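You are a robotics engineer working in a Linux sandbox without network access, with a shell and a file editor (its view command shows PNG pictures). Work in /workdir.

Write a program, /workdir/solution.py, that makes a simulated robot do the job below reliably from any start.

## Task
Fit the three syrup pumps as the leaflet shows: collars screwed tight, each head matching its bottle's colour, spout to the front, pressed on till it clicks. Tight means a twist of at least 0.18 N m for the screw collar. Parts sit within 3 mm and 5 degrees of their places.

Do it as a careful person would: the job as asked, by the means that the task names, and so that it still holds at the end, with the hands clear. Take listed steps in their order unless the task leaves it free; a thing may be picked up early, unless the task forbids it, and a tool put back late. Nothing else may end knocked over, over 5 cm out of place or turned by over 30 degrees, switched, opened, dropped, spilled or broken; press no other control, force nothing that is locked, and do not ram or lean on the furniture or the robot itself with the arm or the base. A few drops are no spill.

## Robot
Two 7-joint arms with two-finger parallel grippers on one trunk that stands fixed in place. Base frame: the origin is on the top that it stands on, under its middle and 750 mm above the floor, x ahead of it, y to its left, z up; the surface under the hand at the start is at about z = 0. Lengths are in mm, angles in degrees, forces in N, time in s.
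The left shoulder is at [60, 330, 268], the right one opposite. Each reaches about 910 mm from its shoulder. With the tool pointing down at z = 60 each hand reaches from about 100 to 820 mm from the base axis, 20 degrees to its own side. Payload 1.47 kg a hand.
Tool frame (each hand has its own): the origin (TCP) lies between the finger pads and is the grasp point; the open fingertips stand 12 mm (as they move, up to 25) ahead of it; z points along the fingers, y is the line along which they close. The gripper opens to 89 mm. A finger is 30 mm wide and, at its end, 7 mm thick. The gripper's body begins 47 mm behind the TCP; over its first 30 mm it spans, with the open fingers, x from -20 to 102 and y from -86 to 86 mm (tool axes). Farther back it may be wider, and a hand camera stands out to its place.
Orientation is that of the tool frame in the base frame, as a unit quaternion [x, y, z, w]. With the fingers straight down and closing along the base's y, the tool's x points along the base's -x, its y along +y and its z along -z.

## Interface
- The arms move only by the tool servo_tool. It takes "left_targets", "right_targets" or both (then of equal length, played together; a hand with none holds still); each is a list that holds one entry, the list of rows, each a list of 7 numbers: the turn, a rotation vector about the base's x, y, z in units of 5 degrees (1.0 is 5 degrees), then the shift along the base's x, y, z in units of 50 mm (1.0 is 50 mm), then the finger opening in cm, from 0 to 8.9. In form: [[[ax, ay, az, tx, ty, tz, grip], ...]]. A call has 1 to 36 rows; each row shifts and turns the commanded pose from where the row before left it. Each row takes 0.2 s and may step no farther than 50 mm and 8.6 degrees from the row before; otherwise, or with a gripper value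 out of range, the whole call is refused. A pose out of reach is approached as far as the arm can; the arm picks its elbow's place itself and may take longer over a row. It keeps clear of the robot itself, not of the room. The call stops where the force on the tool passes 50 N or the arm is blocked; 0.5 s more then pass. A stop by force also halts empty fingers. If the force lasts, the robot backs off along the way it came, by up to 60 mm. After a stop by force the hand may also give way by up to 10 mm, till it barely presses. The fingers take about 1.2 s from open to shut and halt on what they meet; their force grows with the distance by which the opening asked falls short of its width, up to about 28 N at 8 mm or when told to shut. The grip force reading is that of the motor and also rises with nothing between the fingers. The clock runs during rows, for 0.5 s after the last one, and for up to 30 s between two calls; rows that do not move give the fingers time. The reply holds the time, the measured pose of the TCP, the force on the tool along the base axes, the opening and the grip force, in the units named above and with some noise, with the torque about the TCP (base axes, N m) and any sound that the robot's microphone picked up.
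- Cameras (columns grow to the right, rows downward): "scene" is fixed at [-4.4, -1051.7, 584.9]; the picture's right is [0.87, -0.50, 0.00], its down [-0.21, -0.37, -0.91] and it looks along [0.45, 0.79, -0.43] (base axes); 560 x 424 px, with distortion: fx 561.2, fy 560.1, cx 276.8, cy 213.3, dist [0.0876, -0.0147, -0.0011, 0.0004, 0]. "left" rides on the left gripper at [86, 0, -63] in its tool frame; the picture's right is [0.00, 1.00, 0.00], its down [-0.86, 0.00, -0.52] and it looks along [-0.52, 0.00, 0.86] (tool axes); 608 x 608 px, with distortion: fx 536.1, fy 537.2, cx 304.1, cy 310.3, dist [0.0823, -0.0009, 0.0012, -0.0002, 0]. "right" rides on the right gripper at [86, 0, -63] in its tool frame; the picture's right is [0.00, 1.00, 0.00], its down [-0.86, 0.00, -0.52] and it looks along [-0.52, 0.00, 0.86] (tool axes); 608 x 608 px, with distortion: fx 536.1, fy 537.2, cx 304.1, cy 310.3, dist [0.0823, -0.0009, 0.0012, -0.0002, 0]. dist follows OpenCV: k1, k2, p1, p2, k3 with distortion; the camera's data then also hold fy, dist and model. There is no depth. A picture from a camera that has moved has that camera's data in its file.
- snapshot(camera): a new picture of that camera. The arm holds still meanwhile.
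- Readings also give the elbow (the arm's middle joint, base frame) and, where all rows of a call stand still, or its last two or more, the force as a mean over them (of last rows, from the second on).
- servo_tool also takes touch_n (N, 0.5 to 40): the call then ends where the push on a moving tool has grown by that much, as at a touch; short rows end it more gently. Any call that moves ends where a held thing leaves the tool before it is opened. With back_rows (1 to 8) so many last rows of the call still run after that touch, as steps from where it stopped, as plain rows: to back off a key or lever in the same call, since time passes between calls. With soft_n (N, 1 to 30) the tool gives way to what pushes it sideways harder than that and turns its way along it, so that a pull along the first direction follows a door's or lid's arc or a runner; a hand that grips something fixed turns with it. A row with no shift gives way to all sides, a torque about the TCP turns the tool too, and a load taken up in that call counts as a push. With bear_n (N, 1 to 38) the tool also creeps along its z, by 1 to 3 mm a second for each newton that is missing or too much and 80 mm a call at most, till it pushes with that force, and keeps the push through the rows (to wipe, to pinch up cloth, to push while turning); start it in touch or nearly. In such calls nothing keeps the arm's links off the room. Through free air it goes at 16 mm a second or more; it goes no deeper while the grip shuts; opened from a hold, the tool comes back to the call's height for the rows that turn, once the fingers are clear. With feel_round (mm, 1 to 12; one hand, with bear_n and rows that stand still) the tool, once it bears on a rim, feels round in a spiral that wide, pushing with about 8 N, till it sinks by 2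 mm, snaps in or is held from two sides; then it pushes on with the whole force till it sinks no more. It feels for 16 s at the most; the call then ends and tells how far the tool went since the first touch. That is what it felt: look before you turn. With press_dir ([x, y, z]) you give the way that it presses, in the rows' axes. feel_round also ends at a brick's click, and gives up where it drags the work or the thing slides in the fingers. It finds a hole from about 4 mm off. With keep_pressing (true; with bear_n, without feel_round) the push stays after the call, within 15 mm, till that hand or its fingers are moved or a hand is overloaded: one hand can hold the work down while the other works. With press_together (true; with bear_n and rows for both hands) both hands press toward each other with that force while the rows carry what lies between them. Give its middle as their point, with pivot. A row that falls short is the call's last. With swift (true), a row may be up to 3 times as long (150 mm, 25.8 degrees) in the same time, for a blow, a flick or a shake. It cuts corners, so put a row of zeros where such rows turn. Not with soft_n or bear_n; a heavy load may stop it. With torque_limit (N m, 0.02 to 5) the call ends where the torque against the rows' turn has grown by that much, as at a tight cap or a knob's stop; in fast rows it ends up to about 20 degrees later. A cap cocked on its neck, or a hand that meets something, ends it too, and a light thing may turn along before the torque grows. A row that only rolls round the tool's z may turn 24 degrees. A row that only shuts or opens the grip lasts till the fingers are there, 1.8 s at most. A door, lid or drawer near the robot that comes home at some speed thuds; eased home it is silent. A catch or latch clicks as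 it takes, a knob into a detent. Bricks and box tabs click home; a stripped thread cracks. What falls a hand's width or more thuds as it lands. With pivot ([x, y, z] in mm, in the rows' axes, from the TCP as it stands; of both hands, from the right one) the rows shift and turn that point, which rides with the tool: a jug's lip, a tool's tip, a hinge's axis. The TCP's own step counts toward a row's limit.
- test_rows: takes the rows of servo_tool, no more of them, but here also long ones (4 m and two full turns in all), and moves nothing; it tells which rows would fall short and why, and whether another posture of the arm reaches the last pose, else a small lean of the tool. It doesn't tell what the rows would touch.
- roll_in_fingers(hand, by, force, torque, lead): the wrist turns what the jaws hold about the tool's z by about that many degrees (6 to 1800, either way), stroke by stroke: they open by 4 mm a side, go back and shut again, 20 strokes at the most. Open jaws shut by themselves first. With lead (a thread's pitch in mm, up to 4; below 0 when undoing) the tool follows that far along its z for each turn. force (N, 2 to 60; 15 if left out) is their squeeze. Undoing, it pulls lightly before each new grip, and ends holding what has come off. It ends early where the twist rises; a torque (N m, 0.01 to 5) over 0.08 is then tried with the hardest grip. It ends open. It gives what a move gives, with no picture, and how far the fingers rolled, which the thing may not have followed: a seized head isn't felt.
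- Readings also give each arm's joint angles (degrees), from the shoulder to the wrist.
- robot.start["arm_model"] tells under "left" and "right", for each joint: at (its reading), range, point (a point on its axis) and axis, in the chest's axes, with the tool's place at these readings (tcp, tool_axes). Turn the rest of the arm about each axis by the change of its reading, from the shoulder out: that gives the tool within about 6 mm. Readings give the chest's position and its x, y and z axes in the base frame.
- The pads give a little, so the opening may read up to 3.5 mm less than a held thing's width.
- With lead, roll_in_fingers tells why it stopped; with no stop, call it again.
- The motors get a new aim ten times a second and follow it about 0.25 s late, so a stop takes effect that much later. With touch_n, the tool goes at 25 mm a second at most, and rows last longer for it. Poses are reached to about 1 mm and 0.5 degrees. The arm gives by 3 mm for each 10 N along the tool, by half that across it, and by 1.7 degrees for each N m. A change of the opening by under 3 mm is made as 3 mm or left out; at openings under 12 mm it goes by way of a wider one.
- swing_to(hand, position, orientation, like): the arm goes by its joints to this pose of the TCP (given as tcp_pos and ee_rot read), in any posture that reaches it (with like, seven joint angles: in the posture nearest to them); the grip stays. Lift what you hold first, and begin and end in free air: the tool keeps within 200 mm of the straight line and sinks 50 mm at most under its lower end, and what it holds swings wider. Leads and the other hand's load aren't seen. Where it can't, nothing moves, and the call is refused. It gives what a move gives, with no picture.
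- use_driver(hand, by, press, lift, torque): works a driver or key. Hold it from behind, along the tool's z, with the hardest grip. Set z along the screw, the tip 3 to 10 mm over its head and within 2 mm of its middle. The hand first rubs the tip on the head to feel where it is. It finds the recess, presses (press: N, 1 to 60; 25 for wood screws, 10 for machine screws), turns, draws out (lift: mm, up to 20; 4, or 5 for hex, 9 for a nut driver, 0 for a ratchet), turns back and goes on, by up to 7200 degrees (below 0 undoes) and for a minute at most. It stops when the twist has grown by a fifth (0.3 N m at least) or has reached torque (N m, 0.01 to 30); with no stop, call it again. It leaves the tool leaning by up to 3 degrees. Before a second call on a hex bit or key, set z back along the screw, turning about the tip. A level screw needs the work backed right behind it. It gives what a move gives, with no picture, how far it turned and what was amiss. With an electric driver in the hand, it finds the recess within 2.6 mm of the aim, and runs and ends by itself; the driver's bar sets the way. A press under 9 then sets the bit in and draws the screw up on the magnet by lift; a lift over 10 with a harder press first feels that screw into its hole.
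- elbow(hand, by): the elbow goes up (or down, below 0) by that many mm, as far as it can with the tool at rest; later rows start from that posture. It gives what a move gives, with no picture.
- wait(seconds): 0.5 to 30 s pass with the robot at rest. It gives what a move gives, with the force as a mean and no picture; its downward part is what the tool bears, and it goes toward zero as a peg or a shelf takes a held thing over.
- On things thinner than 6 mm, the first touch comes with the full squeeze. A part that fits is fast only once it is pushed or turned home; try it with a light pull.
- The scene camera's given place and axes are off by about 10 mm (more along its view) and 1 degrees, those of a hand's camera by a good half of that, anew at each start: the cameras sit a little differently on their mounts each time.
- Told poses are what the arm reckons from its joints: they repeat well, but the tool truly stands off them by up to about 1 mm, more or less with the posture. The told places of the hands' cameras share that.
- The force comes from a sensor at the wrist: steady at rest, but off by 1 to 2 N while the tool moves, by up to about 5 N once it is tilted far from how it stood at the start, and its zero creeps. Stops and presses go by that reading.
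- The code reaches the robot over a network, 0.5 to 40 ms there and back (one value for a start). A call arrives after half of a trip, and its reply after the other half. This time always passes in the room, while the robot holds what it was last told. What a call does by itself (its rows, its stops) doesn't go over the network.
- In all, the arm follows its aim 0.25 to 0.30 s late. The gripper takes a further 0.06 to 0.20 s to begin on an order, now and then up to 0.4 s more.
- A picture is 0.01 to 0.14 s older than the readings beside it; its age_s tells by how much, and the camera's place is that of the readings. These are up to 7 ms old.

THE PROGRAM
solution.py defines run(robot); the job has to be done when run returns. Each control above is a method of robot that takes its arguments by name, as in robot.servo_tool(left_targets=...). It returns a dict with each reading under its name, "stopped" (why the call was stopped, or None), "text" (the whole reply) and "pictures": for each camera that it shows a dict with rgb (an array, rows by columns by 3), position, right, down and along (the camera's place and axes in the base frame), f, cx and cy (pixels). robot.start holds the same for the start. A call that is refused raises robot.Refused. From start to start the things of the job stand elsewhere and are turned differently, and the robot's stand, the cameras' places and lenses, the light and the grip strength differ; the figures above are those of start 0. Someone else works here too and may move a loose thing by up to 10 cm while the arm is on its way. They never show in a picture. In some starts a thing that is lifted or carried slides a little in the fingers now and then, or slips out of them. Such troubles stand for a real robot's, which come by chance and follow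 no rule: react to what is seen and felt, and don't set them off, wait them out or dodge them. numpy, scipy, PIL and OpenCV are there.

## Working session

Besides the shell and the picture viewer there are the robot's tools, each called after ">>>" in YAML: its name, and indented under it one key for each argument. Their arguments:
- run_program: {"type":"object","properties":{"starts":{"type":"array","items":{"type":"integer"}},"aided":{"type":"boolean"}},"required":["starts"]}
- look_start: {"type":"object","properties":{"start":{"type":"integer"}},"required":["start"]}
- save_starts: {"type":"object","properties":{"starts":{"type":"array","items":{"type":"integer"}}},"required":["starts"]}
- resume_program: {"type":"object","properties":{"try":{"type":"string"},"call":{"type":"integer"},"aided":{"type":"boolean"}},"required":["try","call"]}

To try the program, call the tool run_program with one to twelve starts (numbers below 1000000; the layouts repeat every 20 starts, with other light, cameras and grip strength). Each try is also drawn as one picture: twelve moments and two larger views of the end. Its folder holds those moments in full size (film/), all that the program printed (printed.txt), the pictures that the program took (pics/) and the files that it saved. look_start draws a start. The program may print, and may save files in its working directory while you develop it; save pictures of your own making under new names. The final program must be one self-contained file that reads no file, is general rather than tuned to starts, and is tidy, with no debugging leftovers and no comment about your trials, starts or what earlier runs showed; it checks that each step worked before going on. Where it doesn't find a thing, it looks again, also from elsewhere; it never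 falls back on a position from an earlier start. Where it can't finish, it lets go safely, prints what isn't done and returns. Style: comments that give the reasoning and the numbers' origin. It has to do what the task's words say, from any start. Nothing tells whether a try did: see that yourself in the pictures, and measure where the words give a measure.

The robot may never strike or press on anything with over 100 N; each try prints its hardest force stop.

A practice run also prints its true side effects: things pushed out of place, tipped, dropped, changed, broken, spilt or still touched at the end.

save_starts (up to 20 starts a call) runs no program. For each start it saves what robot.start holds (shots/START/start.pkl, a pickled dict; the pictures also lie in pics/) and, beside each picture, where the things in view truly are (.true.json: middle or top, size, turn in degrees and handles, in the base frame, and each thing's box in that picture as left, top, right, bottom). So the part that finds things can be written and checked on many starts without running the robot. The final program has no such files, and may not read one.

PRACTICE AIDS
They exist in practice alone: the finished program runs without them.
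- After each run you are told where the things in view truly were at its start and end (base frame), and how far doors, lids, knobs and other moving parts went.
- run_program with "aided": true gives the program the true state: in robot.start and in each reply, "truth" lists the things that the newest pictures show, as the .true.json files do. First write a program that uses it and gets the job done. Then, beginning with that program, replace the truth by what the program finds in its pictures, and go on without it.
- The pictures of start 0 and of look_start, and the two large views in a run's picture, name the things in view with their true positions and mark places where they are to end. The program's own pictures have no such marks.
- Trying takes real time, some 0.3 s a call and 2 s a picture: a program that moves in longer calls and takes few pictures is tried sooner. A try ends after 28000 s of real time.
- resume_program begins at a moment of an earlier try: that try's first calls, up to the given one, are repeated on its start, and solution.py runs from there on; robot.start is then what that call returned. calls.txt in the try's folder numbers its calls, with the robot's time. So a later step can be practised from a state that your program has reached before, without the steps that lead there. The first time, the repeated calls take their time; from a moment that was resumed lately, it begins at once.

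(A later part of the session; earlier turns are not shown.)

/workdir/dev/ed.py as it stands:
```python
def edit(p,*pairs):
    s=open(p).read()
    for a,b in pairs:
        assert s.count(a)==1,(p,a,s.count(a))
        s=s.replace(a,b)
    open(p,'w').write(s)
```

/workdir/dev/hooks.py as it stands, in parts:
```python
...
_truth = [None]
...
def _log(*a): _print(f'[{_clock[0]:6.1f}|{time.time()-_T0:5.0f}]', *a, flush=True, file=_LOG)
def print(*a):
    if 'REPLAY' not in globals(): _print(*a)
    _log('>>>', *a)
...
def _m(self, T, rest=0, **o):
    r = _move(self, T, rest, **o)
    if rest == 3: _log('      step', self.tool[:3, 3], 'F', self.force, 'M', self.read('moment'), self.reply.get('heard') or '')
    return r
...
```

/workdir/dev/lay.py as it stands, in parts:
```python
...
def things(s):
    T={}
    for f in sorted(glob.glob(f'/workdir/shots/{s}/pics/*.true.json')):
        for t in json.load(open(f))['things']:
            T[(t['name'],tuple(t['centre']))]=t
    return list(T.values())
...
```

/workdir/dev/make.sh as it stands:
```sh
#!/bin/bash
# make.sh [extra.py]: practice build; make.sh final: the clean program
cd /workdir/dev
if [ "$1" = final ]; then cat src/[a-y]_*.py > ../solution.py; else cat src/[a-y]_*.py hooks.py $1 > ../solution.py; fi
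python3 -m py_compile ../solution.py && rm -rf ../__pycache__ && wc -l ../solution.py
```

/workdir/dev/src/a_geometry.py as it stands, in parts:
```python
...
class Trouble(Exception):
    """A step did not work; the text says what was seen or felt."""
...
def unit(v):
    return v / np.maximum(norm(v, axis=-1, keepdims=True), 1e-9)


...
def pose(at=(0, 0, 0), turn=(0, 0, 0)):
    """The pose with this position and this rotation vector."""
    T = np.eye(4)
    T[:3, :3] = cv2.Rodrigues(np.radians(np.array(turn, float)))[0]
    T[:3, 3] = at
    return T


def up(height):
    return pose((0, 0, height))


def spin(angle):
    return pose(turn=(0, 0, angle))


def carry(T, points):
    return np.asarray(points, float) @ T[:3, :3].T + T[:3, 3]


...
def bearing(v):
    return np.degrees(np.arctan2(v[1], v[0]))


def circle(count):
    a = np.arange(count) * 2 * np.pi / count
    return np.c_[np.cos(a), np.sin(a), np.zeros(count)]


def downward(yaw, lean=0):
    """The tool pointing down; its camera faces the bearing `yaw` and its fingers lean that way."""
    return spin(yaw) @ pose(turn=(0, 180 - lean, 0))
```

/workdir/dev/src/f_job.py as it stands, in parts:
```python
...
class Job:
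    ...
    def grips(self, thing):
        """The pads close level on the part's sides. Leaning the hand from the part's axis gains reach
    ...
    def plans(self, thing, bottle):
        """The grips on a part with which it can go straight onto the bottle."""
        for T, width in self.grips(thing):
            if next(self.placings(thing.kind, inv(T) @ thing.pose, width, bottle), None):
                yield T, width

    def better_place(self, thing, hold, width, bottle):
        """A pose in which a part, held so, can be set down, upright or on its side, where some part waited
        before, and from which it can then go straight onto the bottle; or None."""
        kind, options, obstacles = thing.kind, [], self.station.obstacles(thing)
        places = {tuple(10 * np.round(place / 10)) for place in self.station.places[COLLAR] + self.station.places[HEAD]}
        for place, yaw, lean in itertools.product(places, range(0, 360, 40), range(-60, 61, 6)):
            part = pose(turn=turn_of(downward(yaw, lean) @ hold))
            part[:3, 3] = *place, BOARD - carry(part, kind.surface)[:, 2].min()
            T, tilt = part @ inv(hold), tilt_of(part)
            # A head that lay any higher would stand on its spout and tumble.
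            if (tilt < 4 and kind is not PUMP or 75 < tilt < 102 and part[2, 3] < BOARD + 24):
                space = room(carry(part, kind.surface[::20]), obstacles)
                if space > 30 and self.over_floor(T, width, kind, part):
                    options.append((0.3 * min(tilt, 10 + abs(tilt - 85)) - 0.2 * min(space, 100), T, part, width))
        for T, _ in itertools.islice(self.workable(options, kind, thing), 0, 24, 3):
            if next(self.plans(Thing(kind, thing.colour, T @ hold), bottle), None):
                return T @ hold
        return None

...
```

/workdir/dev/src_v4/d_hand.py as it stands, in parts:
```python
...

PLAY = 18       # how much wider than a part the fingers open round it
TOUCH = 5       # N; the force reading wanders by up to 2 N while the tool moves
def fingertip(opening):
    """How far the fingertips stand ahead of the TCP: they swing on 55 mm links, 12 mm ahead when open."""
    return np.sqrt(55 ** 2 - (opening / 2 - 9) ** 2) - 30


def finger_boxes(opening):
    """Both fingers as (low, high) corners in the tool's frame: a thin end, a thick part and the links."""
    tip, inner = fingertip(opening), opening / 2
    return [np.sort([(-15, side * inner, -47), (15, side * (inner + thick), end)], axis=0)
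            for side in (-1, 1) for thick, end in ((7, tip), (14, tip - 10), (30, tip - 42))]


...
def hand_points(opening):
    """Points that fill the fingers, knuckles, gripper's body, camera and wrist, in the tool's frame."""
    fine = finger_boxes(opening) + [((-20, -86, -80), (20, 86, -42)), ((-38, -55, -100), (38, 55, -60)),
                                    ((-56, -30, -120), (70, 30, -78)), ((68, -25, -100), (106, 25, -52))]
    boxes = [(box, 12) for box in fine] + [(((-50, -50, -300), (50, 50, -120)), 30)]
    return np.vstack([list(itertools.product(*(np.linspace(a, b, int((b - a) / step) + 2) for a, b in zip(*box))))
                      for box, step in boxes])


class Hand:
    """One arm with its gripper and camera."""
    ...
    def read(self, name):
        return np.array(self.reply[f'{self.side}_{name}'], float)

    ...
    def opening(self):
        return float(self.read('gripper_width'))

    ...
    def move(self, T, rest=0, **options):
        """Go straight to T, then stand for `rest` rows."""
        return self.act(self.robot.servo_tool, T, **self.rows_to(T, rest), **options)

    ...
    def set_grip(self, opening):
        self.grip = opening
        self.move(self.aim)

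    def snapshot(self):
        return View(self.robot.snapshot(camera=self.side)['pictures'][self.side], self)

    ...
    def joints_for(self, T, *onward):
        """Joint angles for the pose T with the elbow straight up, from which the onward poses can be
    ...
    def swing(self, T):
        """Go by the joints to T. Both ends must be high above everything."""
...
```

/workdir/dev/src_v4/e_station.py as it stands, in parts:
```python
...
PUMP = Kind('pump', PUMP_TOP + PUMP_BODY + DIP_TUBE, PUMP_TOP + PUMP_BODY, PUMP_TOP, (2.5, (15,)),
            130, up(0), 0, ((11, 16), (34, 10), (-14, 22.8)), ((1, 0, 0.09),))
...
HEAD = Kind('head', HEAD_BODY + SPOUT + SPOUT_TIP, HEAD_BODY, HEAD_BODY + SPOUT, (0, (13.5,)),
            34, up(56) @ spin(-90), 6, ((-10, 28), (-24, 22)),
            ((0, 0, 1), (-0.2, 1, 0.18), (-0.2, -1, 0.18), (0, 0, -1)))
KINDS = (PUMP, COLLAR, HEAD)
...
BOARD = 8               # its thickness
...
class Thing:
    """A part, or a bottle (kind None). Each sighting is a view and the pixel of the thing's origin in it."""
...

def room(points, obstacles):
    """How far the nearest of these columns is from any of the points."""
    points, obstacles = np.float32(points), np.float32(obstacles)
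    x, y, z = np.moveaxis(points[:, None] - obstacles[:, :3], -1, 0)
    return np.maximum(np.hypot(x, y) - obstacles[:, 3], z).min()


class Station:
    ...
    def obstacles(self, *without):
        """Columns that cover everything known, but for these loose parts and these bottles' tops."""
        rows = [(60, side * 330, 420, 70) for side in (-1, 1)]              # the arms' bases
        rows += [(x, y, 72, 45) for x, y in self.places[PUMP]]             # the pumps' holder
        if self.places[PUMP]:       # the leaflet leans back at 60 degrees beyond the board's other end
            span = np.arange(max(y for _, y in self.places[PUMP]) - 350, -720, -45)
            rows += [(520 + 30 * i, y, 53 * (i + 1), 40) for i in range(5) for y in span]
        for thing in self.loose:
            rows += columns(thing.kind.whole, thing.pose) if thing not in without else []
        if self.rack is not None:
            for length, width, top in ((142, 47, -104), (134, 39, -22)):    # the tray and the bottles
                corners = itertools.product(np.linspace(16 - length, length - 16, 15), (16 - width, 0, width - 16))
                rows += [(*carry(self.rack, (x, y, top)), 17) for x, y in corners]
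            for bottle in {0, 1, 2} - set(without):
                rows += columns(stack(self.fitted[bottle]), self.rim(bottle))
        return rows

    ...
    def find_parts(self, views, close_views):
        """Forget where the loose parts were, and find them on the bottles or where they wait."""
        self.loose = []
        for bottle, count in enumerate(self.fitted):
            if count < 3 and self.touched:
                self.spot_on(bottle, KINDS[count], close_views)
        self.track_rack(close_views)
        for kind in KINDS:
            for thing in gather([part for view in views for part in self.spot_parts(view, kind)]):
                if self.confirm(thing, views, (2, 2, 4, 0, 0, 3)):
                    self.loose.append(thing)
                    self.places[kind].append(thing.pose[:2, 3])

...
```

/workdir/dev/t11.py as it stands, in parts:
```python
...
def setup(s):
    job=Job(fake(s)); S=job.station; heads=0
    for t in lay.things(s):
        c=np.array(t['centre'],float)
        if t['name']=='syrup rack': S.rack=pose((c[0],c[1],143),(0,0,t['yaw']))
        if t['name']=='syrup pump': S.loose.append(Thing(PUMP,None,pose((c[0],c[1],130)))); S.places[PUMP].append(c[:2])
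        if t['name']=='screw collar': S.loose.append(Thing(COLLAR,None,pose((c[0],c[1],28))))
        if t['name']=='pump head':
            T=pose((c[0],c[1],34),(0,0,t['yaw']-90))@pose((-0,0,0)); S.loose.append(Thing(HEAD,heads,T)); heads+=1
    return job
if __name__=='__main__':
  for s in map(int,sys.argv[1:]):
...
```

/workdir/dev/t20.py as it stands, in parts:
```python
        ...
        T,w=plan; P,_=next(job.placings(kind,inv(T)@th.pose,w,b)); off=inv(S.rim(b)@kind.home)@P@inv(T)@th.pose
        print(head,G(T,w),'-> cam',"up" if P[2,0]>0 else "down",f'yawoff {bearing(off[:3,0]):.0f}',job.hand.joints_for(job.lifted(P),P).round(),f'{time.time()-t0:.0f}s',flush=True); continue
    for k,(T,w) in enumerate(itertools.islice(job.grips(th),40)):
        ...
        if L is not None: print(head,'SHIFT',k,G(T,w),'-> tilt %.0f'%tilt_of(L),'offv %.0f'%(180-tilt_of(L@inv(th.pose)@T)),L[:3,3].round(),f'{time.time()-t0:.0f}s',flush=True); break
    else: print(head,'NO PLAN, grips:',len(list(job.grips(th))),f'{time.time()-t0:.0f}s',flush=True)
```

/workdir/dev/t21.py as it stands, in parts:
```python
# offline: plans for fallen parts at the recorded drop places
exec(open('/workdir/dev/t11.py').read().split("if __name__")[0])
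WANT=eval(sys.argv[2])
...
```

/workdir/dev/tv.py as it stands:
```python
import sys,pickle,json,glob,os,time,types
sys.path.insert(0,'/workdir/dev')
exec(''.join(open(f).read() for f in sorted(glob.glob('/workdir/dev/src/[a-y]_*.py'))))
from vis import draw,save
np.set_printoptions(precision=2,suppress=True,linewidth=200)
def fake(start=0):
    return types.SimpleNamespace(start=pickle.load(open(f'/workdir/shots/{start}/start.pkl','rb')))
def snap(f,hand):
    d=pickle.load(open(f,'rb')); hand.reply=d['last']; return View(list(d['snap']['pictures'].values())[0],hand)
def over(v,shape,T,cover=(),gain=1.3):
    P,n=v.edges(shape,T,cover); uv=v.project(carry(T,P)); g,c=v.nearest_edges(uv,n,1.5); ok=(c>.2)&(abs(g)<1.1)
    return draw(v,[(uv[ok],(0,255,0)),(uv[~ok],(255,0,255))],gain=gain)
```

```bash
cd /workdir/dev; cat > x_hand.py <<'E'

def _poses(L):
    at = np.array([330, -100, 300.])
    a = np.radians(35)
    along = np.array([0, -np.cos(a), -np.sin(a)]); right = np.array([-1., 0, 0])
    cam = np.eye(4); cam[:3, :3] = np.transpose([right, np.cross(along, right), along]); cam[:3, 3] = at + (0, -40, 57) - 330 * along
    return pose(at) @ downward(90, 35), cam @ inv(L.mount)
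def _run(robot):
    job = Job(robot); R, L = job.hand, job.idle
    base, T = _poses(L)
    L.swing(pose((250, 545, 400)) @ downward(180))
    R.swing(base)
    L.swing(T)
    out = []
    for yaw, openings in ((0, (89, 57, 46, 34, 0)), (45, (57,)), (90, (57,)), (180, (57,))):
        R.swing(base @ spin(yaw))
        for o in openings:
            R.set_grip(o); R.move(R.aim, rest=3); L.move(L.aim)
            v = L.snapshot(); out.append((v.rgb.astype(np.uint8), v.camera, v.focal, v.middle, v.lens, R.tool, R.opening))
            pickle.dump(out, open('hand.pkl', 'wb'))
E
cat > /tmp/t.py <<'E'
exec(open('/workdir/dev/tv.py').read()); exec(open('/workdir/dev/x_hand.py').read())
job=Job(fake(0)); base,T=_poses(job.idle); print(T, job.idle.joints_for(T), [job.hand.joints_for(base@spin(y)) for y in (0,45,90,180)])
E
python3 /tmp/t.py; ./make.sh x_hand.py
```

```text
[[ -0.    -1.    -0.   330.46]
 [ -0.07   0.    -1.    73.08]
 [  1.    -0.    -0.07 456.25]
 [  0.     0.     0.     1.  ]] [  3.51 -40.73   0.   148.17  87.34  85.55 107.27] [array([ 22.43, -37.95,   0.  , 146.4 ,  36.84,  62.18,  97.47]), array([ 22.43, -37.95,   0.  , 146.4 ,  36.84,  62.18, 142.47]), None, array([ 22.43, -37.95,   0.  , 146.4 ,  36.84,  62.18, -82.53])]
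1456 ../solution.py
```

```bash
cd /workdir/dev; sed -i 's/(90, (57,)), (180, (57,))/(-90, (57,)), (180, (57,))/' x_hand.py; ./make.sh x_hand.py
```

```text
1456 ../solution.py
```

>>> run_program:
  starts: [0]
  aided: true

```text
start 0: the program ran to its end; ended at 51 s after 46 calls; force stops 0; side effects: none; picture: runs/021_start0/film.png
truly, at the start (base frame, mm): syrup rack middle [373.0, -121.0, 76.0], turned -100.0 degrees; syrup pump middle [271.0, 80.0, 92.0], turned -90.0 degrees; syrup pump middle [341.0, 80.0, 92.0], turned -90.0 degrees; syrup pump middle [411.0, 81.0, 92.0], turned -90.0 degrees; screw collar middle [246.0, -70.0, 18.0], turned -90.0 degrees; pump head middle [333.0, -392.0, 21.0], turned -50.0 degrees; screw collar middle [247.0, -150.0, 18.0], turned -90.0 degrees; pump head middle [233.0, -364.0, 21.0], turned -125.0 degrees; screw collar middle [261.0, -277.0, 18.0], turned 38.0 degrees; pump head middle [423.0, -390.0, 21.0], turned -30.0 degrees; pump holder middle [341.0, 81.0, 36.0], turned -90.0 degrees; leaflet middle [585.0, -470.0, 133.0], turned -90.0 degrees; short blue board middle [322.0, -150.0, 4.0], turned -90.0 degrees
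truly, at the end (base frame, mm): syrup rack middle [373.0, -121.0, 76.0], turned -100.0 degrees; syrup pump middle [271.0, 80.0, 92.0], turned -90.0 degrees; syrup pump middle [341.0, 80.0, 92.0], turned -90.0 degrees; syrup pump middle [411.0, 81.0, 92.0], turned -90.0 degrees; screw collar middle [246.0, -70.0, 18.0], turned -90.0 degrees; pump head middle [333.0, -392.0, 21.0], turned -50.0 degrees; screw collar middle [247.0, -150.0, 18.0], turned -90.0 degrees; pump head middle [233.0, -364.0, 21.0], turned -125.0 degrees; screw collar middle [261.0, -277.0, 18.0], turned 38.0 degrees; pump head middle [423.0, -390.0, 21.0], turned -30.0 degrees; short blue board middle [322.0, -150.0, 4.0], turned -90.0 degrees; pump holder middle [341.0, 81.0, 36.0], turned -90.0 degrees
```

```bash
cd /workdir/dev; cat > t23.py <<'E'
import pickle,numpy as np,cv2
from numpy.linalg import inv
out=pickle.load(open('/workdir/runs/021_start0/hand.pkl','rb'))
ims=[]
for k,(rgb,cam,f,c,lens,tool,o) in enumerate(out):
    # rectify on the tool's plane that faces the camera best
    e=(inv(tool)@cam)[:3,3]; u=np.array([-e[1],e[0],0]); u/=np.linalg.norm(u)
    if k!=5: u=np.round(u)
    s=1.6; A,B=np.meshgrid(np.arange(-125,125,1/s),np.arange(-190,35,1/s))
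    P=A[...,None]*u+B[...,None]*np.array([0,0,1.]); M=inv(cam)@tool; Q=P@M[:3,:3].T+M[:3,3]
    uv=cv2.projectPoints(Q.reshape(-1,3),np.zeros(3),np.zeros(3),np.array([[f[0],0,c[0]],[0,f[1],c[1]],[0,0,1]]),np.array(lens,float))[0].reshape(*A.shape,2).astype(np.float32)
    im=cv2.remap(rgb,uv,None,cv2.INTER_LINEAR)[...,::-1].copy(); im=(255*(im/255.)**0.6).astype(np.uint8)
    for a in range(-120,121,20):
        for b in range(-180,30,20): cv2.circle(im,(int((a+125)*s),int((b+190)*s)),2 if a==0 or b==0 else 1,(0,0,255),-1)
    cv2.putText(im,f'{o:.0f} u={u.round(1)}',(3,14),0,.5,(0,255,255),1); ims.append(im); print(e.round())
cv2.imwrite('m.png',np.vstack([np.hstack(ims[:4]),np.hstack(ims[4:])]))
E
python3 t23.py
```

```text
[-330.   -1.  -70.]
[-330.   -1.  -70.]
[-330.   -1.  -70.]
[-330.   -1.  -70.]
[-330.   -1.  -70.]
[-233.  233.  -70.]
[  -1. -330.  -69.]
[330.  -0. -70.]
```

View /workdir/dev/m.png

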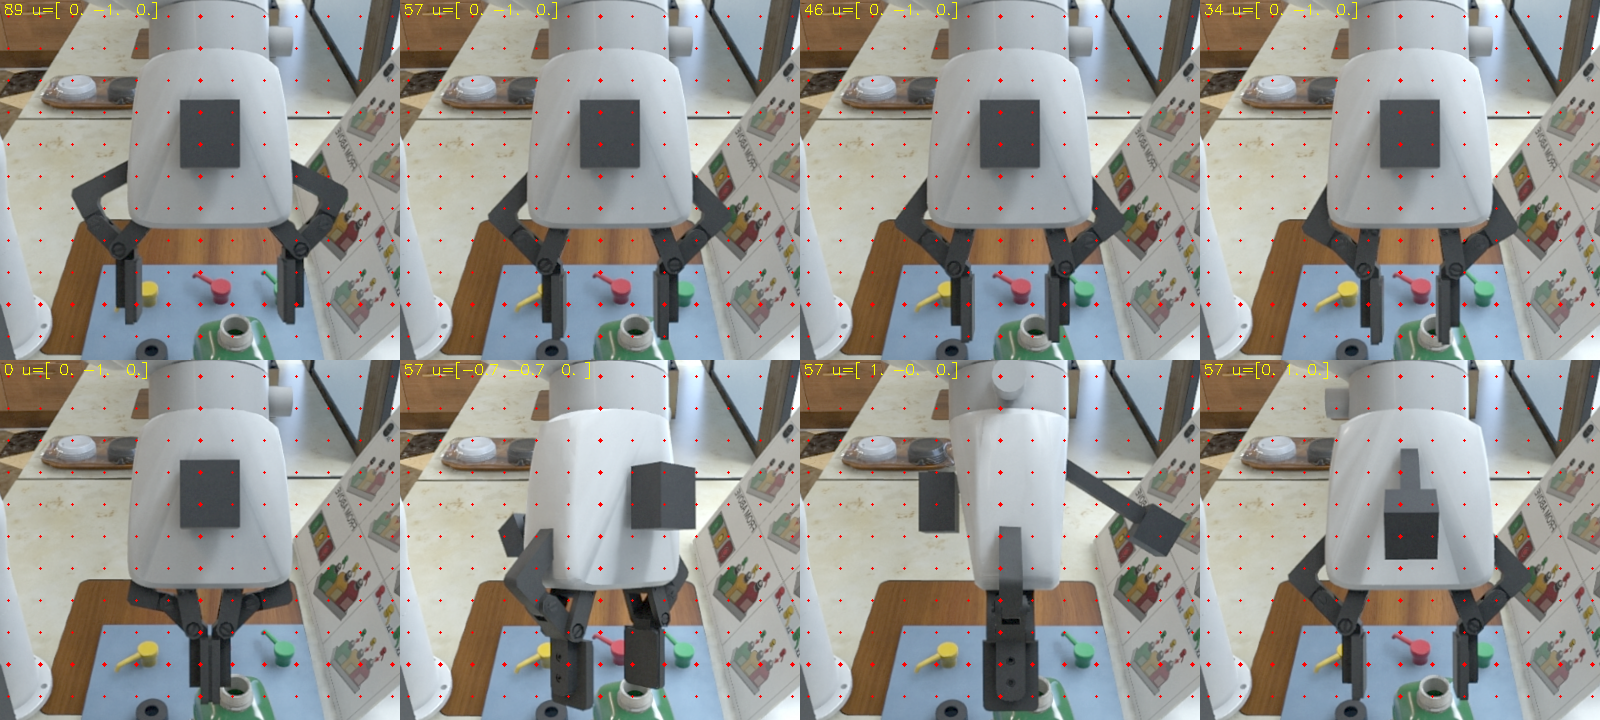

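```bash
cd /workdir/dev; python3 - <<'E'
from ed import edit
edit('src/d_hand.py',
("PLAY = 18 ","PLAY = 12 "),
("""    \"\"\"Both fingers as (low, high) corners in the tool's frame: a thin end, a thick part and the links.\"\"\"
""","""    \"\"\"Both fingers as (low, high) corners in the tool's frame: a thin end, a thick part and the joint.\"\"\"
"""),
("(30, tip - 42))]","(21, tip - 40))]"),
("""    fine = finger_boxes(opening) + [((-20, -86, -80), (20, 86, -42)), ((-38, -55, -100), (38, 55, -60)),
                                    ((-56, -30, -120), (70, 30, -78)), ((68, -25, -100), (106, 25, -52))]
    boxes = [(box, 12) for box in fine] + [(((-50, -50, -300), (50, 50, -120)), 30)]
    return np.vstack([list(itertools.product(*(np.linspace(a, b, int((b - a) / step) + 2) for a, b in zip(*box))))
                      for box, step in boxes])
""","""    fine = finger_boxes(opening) + [((-22, -53, -85), (22, 53, -46)), ((-32, -53, -110), (32, 53, -85)),
                                    ((-56, -20, -110), (70, 20, -83)), ((70, -18, -95), (105, 18, -58))]
    boxes = [(box, 12) for box in fine] + [(((-50, -53, -300), (50, 53, -120)), 30)]
    # The thin links from a finger's joint to its knuckle, which stands out farther the wider the opening.
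    links = np.linspace((10, opening / 2 + 21, fingertip(opening) - 42), (10, 52 + 0.42 * opening, -38 - 0.3 * opening), 6)
    return np.vstack([links * (x, y, 1) for x in (-1, 1) for y in (-1, 1)] +
                     [list(itertools.product(*(np.linspace(a, b, int((b - a) / step) + 2) for a, b in zip(*box))))
                      for box, step in boxes])
"""))
edit('src/e_station.py',
("""def room(points, obstacles):""","""def block(T, length, width, top):
    \"\"\"Columns that cover a block round T, up to this height over it.\"\"\"
    xs, ys = (np.linspace(16 - side / 2, side / 2 - 16, int(side / 20)) for side in (length, width))
    return [(*carry(T, (x, y, top)), 17) for x, y in itertools.product(xs, ys)]


def room(points, obstacles):"""),
("""        rows += [(x, y, 72, 45) for x, y in self.places[PUMP]]             # the pumps' holder
        if self.places[PUMP]:       # the leaflet leans back at 60 degrees beyond the board's other end
            span = np.arange(max(y for _, y in self.places[PUMP]) - 350, -720, -45)
""","""        if self.places[PUMP]:       # the pumps' holder, and the leaflet that leans back beyond the board's other end
            first, last = min(self.places[PUMP]), max(self.places[PUMP])
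            way = np.subtract(last, first)
            rows += block(pose((*first + way / 2, BOARD)) @ spin(bearing(way)), norm(way) + 70, 70, 56)
            span = np.arange(first[1] - 350, -720, -45)
"""),
("""            for length, width, top in ((142, 47, -104), (134, 39, -22)):    # the tray and the bottles
                corners = itertools.product(np.linspace(16 - length, length - 16, 15), (16 - width, 0, width - 16))
                rows += [(*carry(self.rack, (x, y, top)), 17) for x, y in corners]
""","""            rows += block(self.rack, 284, 94, -104) + block(self.rack, 268, 78, -22)    # the tray and the bottles
"""),
("self.places[kind].append(thing.pose[:2, 3])","self.places[kind].append(tuple(thing.pose[:2, 3]))"))
edit('src/f_job.py',("{tuple(10 * np.round(place / 10)) for","{tuple(np.round(place, -1)) for"))
edit('t11.py',("S.places[PUMP].append(c[:2])","S.places[PUMP].append(tuple(c[:2]))"),
("    return job\n","""    if len(S.places[PUMP])<3:
        h=[t for t in lay.things(s) if t['name']=='pump holder'][0]; a=np.radians(h['yaw']+90); c=np.array(h['centre'][:2])+70*np.array([np.cos(a),np.sin(a)])
        S.loose.insert(0,Thing(PUMP,None,pose((*c,130)))); S.places[PUMP].append(tuple(c))
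    for t in S.loose:
        if t.kind is not PUMP: S.places[t.kind].append(tuple(t.pose[:2,3]))
    job.board=[pose((*t['centre'][:2],0),(0,0,t['yaw'])) for t in lay.things(s) if 'board' in t['name']][0]
    return job
"""))
E
cat > t24.py <<'E'
# Monte Carlo: parts moved by up to 10 cm
exec(open('/workdir/dev/t11.py').read().split("if __name__")[0])
seed=int(sys.argv[1]); N=int(sys.argv[2]); only=eval(sys.argv[3]) if len(sys.argv)>3 else None
tot=easy=0
def case(i):
    rng=np.random.default_rng([seed,i]); s=int(rng.integers(20)); job=setup(s); S=job.station
    n=int(rng.integers(1,3)); kind=KINDS[n]; b=int(rng.integers(3)); S.fitted=[n+1 if i<b else n for i in range(3)]
    mine=[t for t in S.loose if t.kind is kind]; th=mine[b]
    S.loose=[t for t in S.loose if KINDS.index(t.kind)>n]+(mine[b+1:] if kind is HEAD else [])
    home=th.pose.copy()
    while True:
        a=rng.uniform(0,2*np.pi); r=rng.uniform(40,100); th.pose=pose((r*np.cos(a),r*np.sin(a),0))@home@spin(rng.uniform(-45,45))
        P=carry(th.pose,kind.surface); gap=room(P,S.obstacles())
        if gap>8 and (abs(carry(inv(job.board),th.pose[:3,3])[:2])<(285,135)).all(): break
    S.loose.append(th); return s,job,th,b,gap
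for i in only or range(N):
    s,job,th,b,gap=case(i); S=job.station; kind=th.kind
    if gap>55 and norm(th.pose[:2,3]-(60,-330))>260: easy+=1; continue
    t0=time.time(); plan=next(job.plans(th,b),None); head=f'{i} lay {s:2} {kind.name:6} b{b} {th.pose[:2,3].round()} yaw {bearing(th.pose[:3,0]):.0f} gap {gap:.0f} base {norm(th.pose[:2,3]-(60,-330)):.0f}:'
    if plan: tot+=1; continue
    for k,(T,w) in enumerate(itertools.islice(job.grips(th),40)):
        L=job.better_place(th,inv(T)@th.pose,w,b)
        if L is not None: print(head,'SHIFT',k,f'{time.time()-t0:.0f}s',flush=True); break
    else: print(head,'NO PLAN, grips:',len(list(job.grips(th))),f'{time.time()-t0:.0f}s',flush=True)
print('easy',easy,'planned',tot)
E
export OMP_NUM_THREADS=1 OPENBLAS_NUM_THREADS=1; (python3 t24.py 0 150 > /tmp/a.txt 2>&1 &); timeout 560 python3 t24.py 1 150 > /tmp/b.txt 2>&1; sleep 10; cat /tmp/a.txt /tmp/b.txt
```

```text
23 lay 10 head   b0 [ 363. -300.] yaw -160 gap 23 base 304: NO PLAN, grips: 0 3s
52 lay  7 head   b1 [ 260. -269.] yaw 171 gap 47 base 209: NO PLAN, grips: 0 3s
134 lay 17 head   b0 [ 371. -361.] yaw -174 gap 9 base 312: NO PLAN, grips: 0 3s
easy 41 planned 106
15 lay  5 head   b0 [ 235. -325.] yaw 44 gap 8 base 175: NO PLAN, grips: 0 3s
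36 lay  2 head   b2 [ 445. -158.] yaw -138 gap 22 base 422: NO PLAN, grips: 0 3s
70 lay  7 collar b2 [ 288. -263.] yaw -10 gap 13 base 238: NO PLAN, grips: 0 6s
82 lay 18 collar b2 [ 286. -251.] yaw 32 gap 13 base 240: NO PLAN, grips: 0 5s
83 lay  8 head   b0 [ 405. -293.] yaw 165 gap 13 base 347: NO PLAN, grips: 0 3s
88 lay  2 head   b2 [ 383. -185.] yaw -152 gap 12 base 354: NO PLAN, grips: 0 3s
easy 47 planned 97
```

```bash
cd /workdir/dev; sed -i '/^    for t in S.loose:$/,+1d' t20.py t21.py; export OMP_NUM_THREADS=1 OPENBLAS_NUM_THREADS=1; (timeout 560 python3 t20.py 0 > /tmp/a.txt 2>&1 &); timeout 560 python3 t20.py 1 > /tmp/b.txt 2>&1; sleep 15; cat /tmp/a.txt /tmp/b.txt | cut -c1-190
```

```text
 0 head   b2 (137, -110) tilt 80 gap 148: w 22 lean 60 off-vertical 20 cam down -> cam up yawoff 0 [ -22.  -25.    0.  145.   53.   92. -127.] 1s
 0 head   b1 (137, -110) tilt 180 gap 139: SHIFT 6 w 22 lean 140 off-vertical 40 cam down -> tilt 98 offv 42 [250. -70.  22.] 3s
 3 collar b0 (213, 108) tilt 90 gap 26: w 39 lean 50 off-vertical 40 cam up -> cam down yawoff -90 [ 68. -13.   0. 130. -58.  58. -80.] 1s
 3 collar b0 (213, 108) tilt 180 gap 28: SHIFT 0 w 39 lean 120 off-vertical 60 cam up -> tilt 84 offv 36 [240.  30.  29.] 4s
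 5 pump   b1 (622, 135) tilt 85 gap 183: w 10 lean 60 off-vertical 25 cam down -> cam up yawoff -90 [ 61. -44.   0. 162. -72.  51. 103.] 1s
 5 head   b1 (256, -237) tilt 80 gap 50: NO PLAN, grips: 0 1s
 5 head   b1 (256, -237) tilt 180 gap 59: SHIFT 2 w 22 lean 130 off-vertical 50 cam up -> tilt 94 offv 36 [ 220. -100.   22.] 3s
 7 head   b2 (615, -182) tilt 80 gap -32: NO PLAN, grips: 0 1s
 7 head   b1 (615, -182) tilt 180 gap -17: NO PLAN, grips: 0 2s
 7 head   b2 (470, -206) tilt 80 gap -19: NO PLAN, grips: 0 1s
 7 head   b2 (470, -206) tilt 180 gap -12: NO PLAN, grips: 0 2s
13 head   b0 (86, -172) tilt 80 gap 62: SHIFT 0 w 26.0 lean 90 off-vertical 22 cam down -> tilt 90 offv 6 [ 220. -100.   32.] 4s
13 head   b0 (86, -172) tilt 180 gap 71: SHIFT 0 w 22 lean 140 off-vertical 40 cam down -> tilt 98 offv 42 [ 220. -180.   22.] 3s
15 collar b0 (216, -48) tilt 90 gap 112: w 39 lean 70 off-vertical 20 cam up -> cam down yawoff -135 [ 76. -15.   0. 135. -80.  65. -65.] 1s
15 collar b0 (216, -48) tilt 180 gap 111: SHIFT 0 w 39 lean 120 off-vertical 60 cam up -> tilt 84 offv 36 [220. -50.  29.] 4s
18 collar b0 (147, -138) tilt 90 gap 128: SHIFT 0 w 39 lean 100 off-vertical 10 cam down -> tilt 88 offv 12 [ 230. -120.   28.] 3s
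18 collar b0 (147, -138) tilt 180 gap 121: SHIFT 0 w 39 lean 140 off-vertical 40 cam down -> tilt 92 offv 48 [ 230. -120.   27.] 3s
 4 pump   b1 (250, -20) tilt 85 gap 25: w 10 lean 40 off-vertical 45 cam up -> cam down yawoff 0 [  35.  -38.    0.  153.  -37.   34. -123.] 1s
 0 head   b1 (163, -411) tilt 80 gap 47: NO PLAN, grips: 0 1s
 0 head   b1 (163, -411) tilt 180 gap 48: SHIFT 3 w 22 lean 140 off-vertical 40 cam down -> tilt 98 offv 42 [ 250. -150.   22.] 3s
 3 head   b2 (262, -25) tilt 80 gap 34: NO PLAN, grips: 0 1s
 3 head   b2 (262, -25) tilt 180 gap 36: SHIFT 0 w 22 lean 130 off-vertical 50 cam up -> tilt 94 offv 36 [240.  30.  22.] 3s
 5 head   b0 (385, -369) tilt 80 gap 15: SHIFT 0 w 26.0 lean 90 off-vertical 22 cam down -> tilt 90 offv 30 [ 220. -100.   29.] 6s
 5 head   b2 (385, -369) tilt 180 gap 64: SHIFT 0 w 22 lean 130 off-vertical 50 cam up -> tilt 94 offv 36 [ 220. -100.   22.] 3s
 6 head   b0 (286, -92) tilt 80 gap 12: w 22 lean 60 off-vertical 20 cam up -> cam down yawoff -75 [ 59. -19.   0. 139. -80.  29. -83.] 1s
 6 head   b0 (286, -92) tilt 180 gap 13: SHIFT 0 w 22 lean 130 off-vertical 50 cam up -> tilt 94 offv 36 [220. -30.  22.] 3s
 7 collar b2 (299, -152) tilt 90 gap 14: NO PLAN, grips: 0 1s
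 7 collar b0 (299, -152) tilt 180 gap 16: SHIFT 0 w 39 lean 130 off-vertical 50 cam up -> tilt 88 offv 42 [ 230. -120.   28.] 3s
13 collar b0 (260, 19) tilt 90 gap 31: SHIFT 0 w 39 lean 110 off-vertical 20 cam down -> tilt 86 offv 24 [ 220. -100.   29.] 3s
13 collar b1 (260, 19) tilt 180 gap 32: SHIFT 0 w 39 lean 120 off-vertical 60 cam up -> tilt 84 offv 36 [220. -20.  29.] 4s
15 head   b2 (317, -102) tilt 80 gap 76: w 22 lean 70 off-vertical 10 cam up -> cam down yawoff -90 [ 18. -20.   0. 140.  94.  39.  67.] 1s
15 head   b0 (317, -102) tilt 180 gap 76: SHIFT 0 w 22 lean 130 off-vertical 50 cam up -> tilt 94 offv 36 [220. -50.  22.] 3s
17 collar b0 (248, -200) tilt 90 gap 90: SHIFT 0 w 39 lean 100 off-vertical 10 cam up -> tilt 82 offv 18 [ 240. -100.   30.] 6s
17 collar b0 (248, -200) tilt 180 gap 91: SHIFT 0 w 39 lean 140 off-vertical 40 cam down -> tilt 86 offv 54 [ 240. -100.   29.] 6s
19 head   b2 (540, -186) tilt 80 gap 4: NO PLAN, grips: 0 1s
19 head   b2 (540, -186) tilt 180 gap 11: NO PLAN, grips: 0 2s
11 pump   b2 (300, -200) tilt 85 gap -3: NO PLAN, grips: 1 2s
```

```bash
cd /workdir/dev; cat > x_slip.py <<'E'

# ---- practice: let parts go at random points of their way
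_RNG = [None]; _JOB = [None]; _BUDGET = [np.inf]; _DROPS = {}
P_DROP = {'pump': 0.35, 'collar': 0.5, 'head': 0.6}
_init = Job.__init__
def _i(self, robot):
    _init(self, robot); _JOB[0] = self
    _RNG[0] = np.random.default_rng(int(robot.start['pictures']['right']['f'] * 10 + robot.start['pictures']['left']['cx'] * 1000))
Job.__init__ = _i
_pick = Job.pick
def _p(self, thing, T, w):
    _BUDGET[0] = np.inf
    _pick(self, thing, T, w)
    key = (thing.kind.name, sum(self.station.fitted))
    if key not in _DROPS:
        _DROPS[key] = 1
        if _RNG[0].random() < P_DROP[thing.kind.name]: _BUDGET[0] = _RNG[0].uniform(0, 600)
Job.pick = _p
def _slip(self, T):
    job = _JOB[0]
    if not job.station.held or self is not job.hand: return
    d = norm(T[:3, 3] - self.aim[:3, 3])
    if d < 15: return
    if _BUDGET[0] > d: _BUDGET[0] -= d; return
    u = _BUDGET[0] / d; _BUDGET[0] = np.inf
    way = unit(T[:3, 3] - self.aim[:3, 3])
    _m(self, pose(way * u * d) @ self.aim)
    _log('DROP', job.station.held.kind.name, self.tool[:3, 3])
    self.grip = job.width + 6
    try: _m(self, pose(way * min(40, (1 - u) * d)) @ self.aim, rest=6)
    except Trouble: pass
    _m(self, up(10) @ self.aim); self.grip = 0; _m(self, self.aim)
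    raise Trouble('TEST the part slipped out of the fingers')
def _m2(self, T, rest=0, **o):
    _slip(self, T); return _m(self, T, rest, **o)
Hand.move = _m2
_swing = Hand.swing
def _s(self, T):
    _slip(self, T); return _swing(self, T)
Hand.swing = _s
_snap = Hand.snapshot; _SEEN = {}
def _sn(self):
    v = _snap(self)
    for t in _truth[0] or []:
        if ('pump' in t['name'] and 'holder' not in t['name'] or 'collar' in t['name']): _SEEN[(t['name'], tuple(np.round(np.array(t['centre']) / 8)))] = t
    return v
Hand.snapshot = _sn
_survey = Job.survey
def _sv(self):
    _SEEN.clear(); _survey(self)
    for t in _SEEN.values():
        if abs(t['tilt']) > 8 or t['centre'][2] < 16: _log('   TRUE', t['name'], t['centre'], t['yaw'], t['tilt'])
Job.survey = _sv
ATTEMPTS = 6
E
./make.sh x_slip.py; free -m
```

```text
1499 ../solution.py
               total        used        free      shared  buff/cache   available
Mem:            3984         330        3518          13         360        3653
Swap:              0           0           0
```

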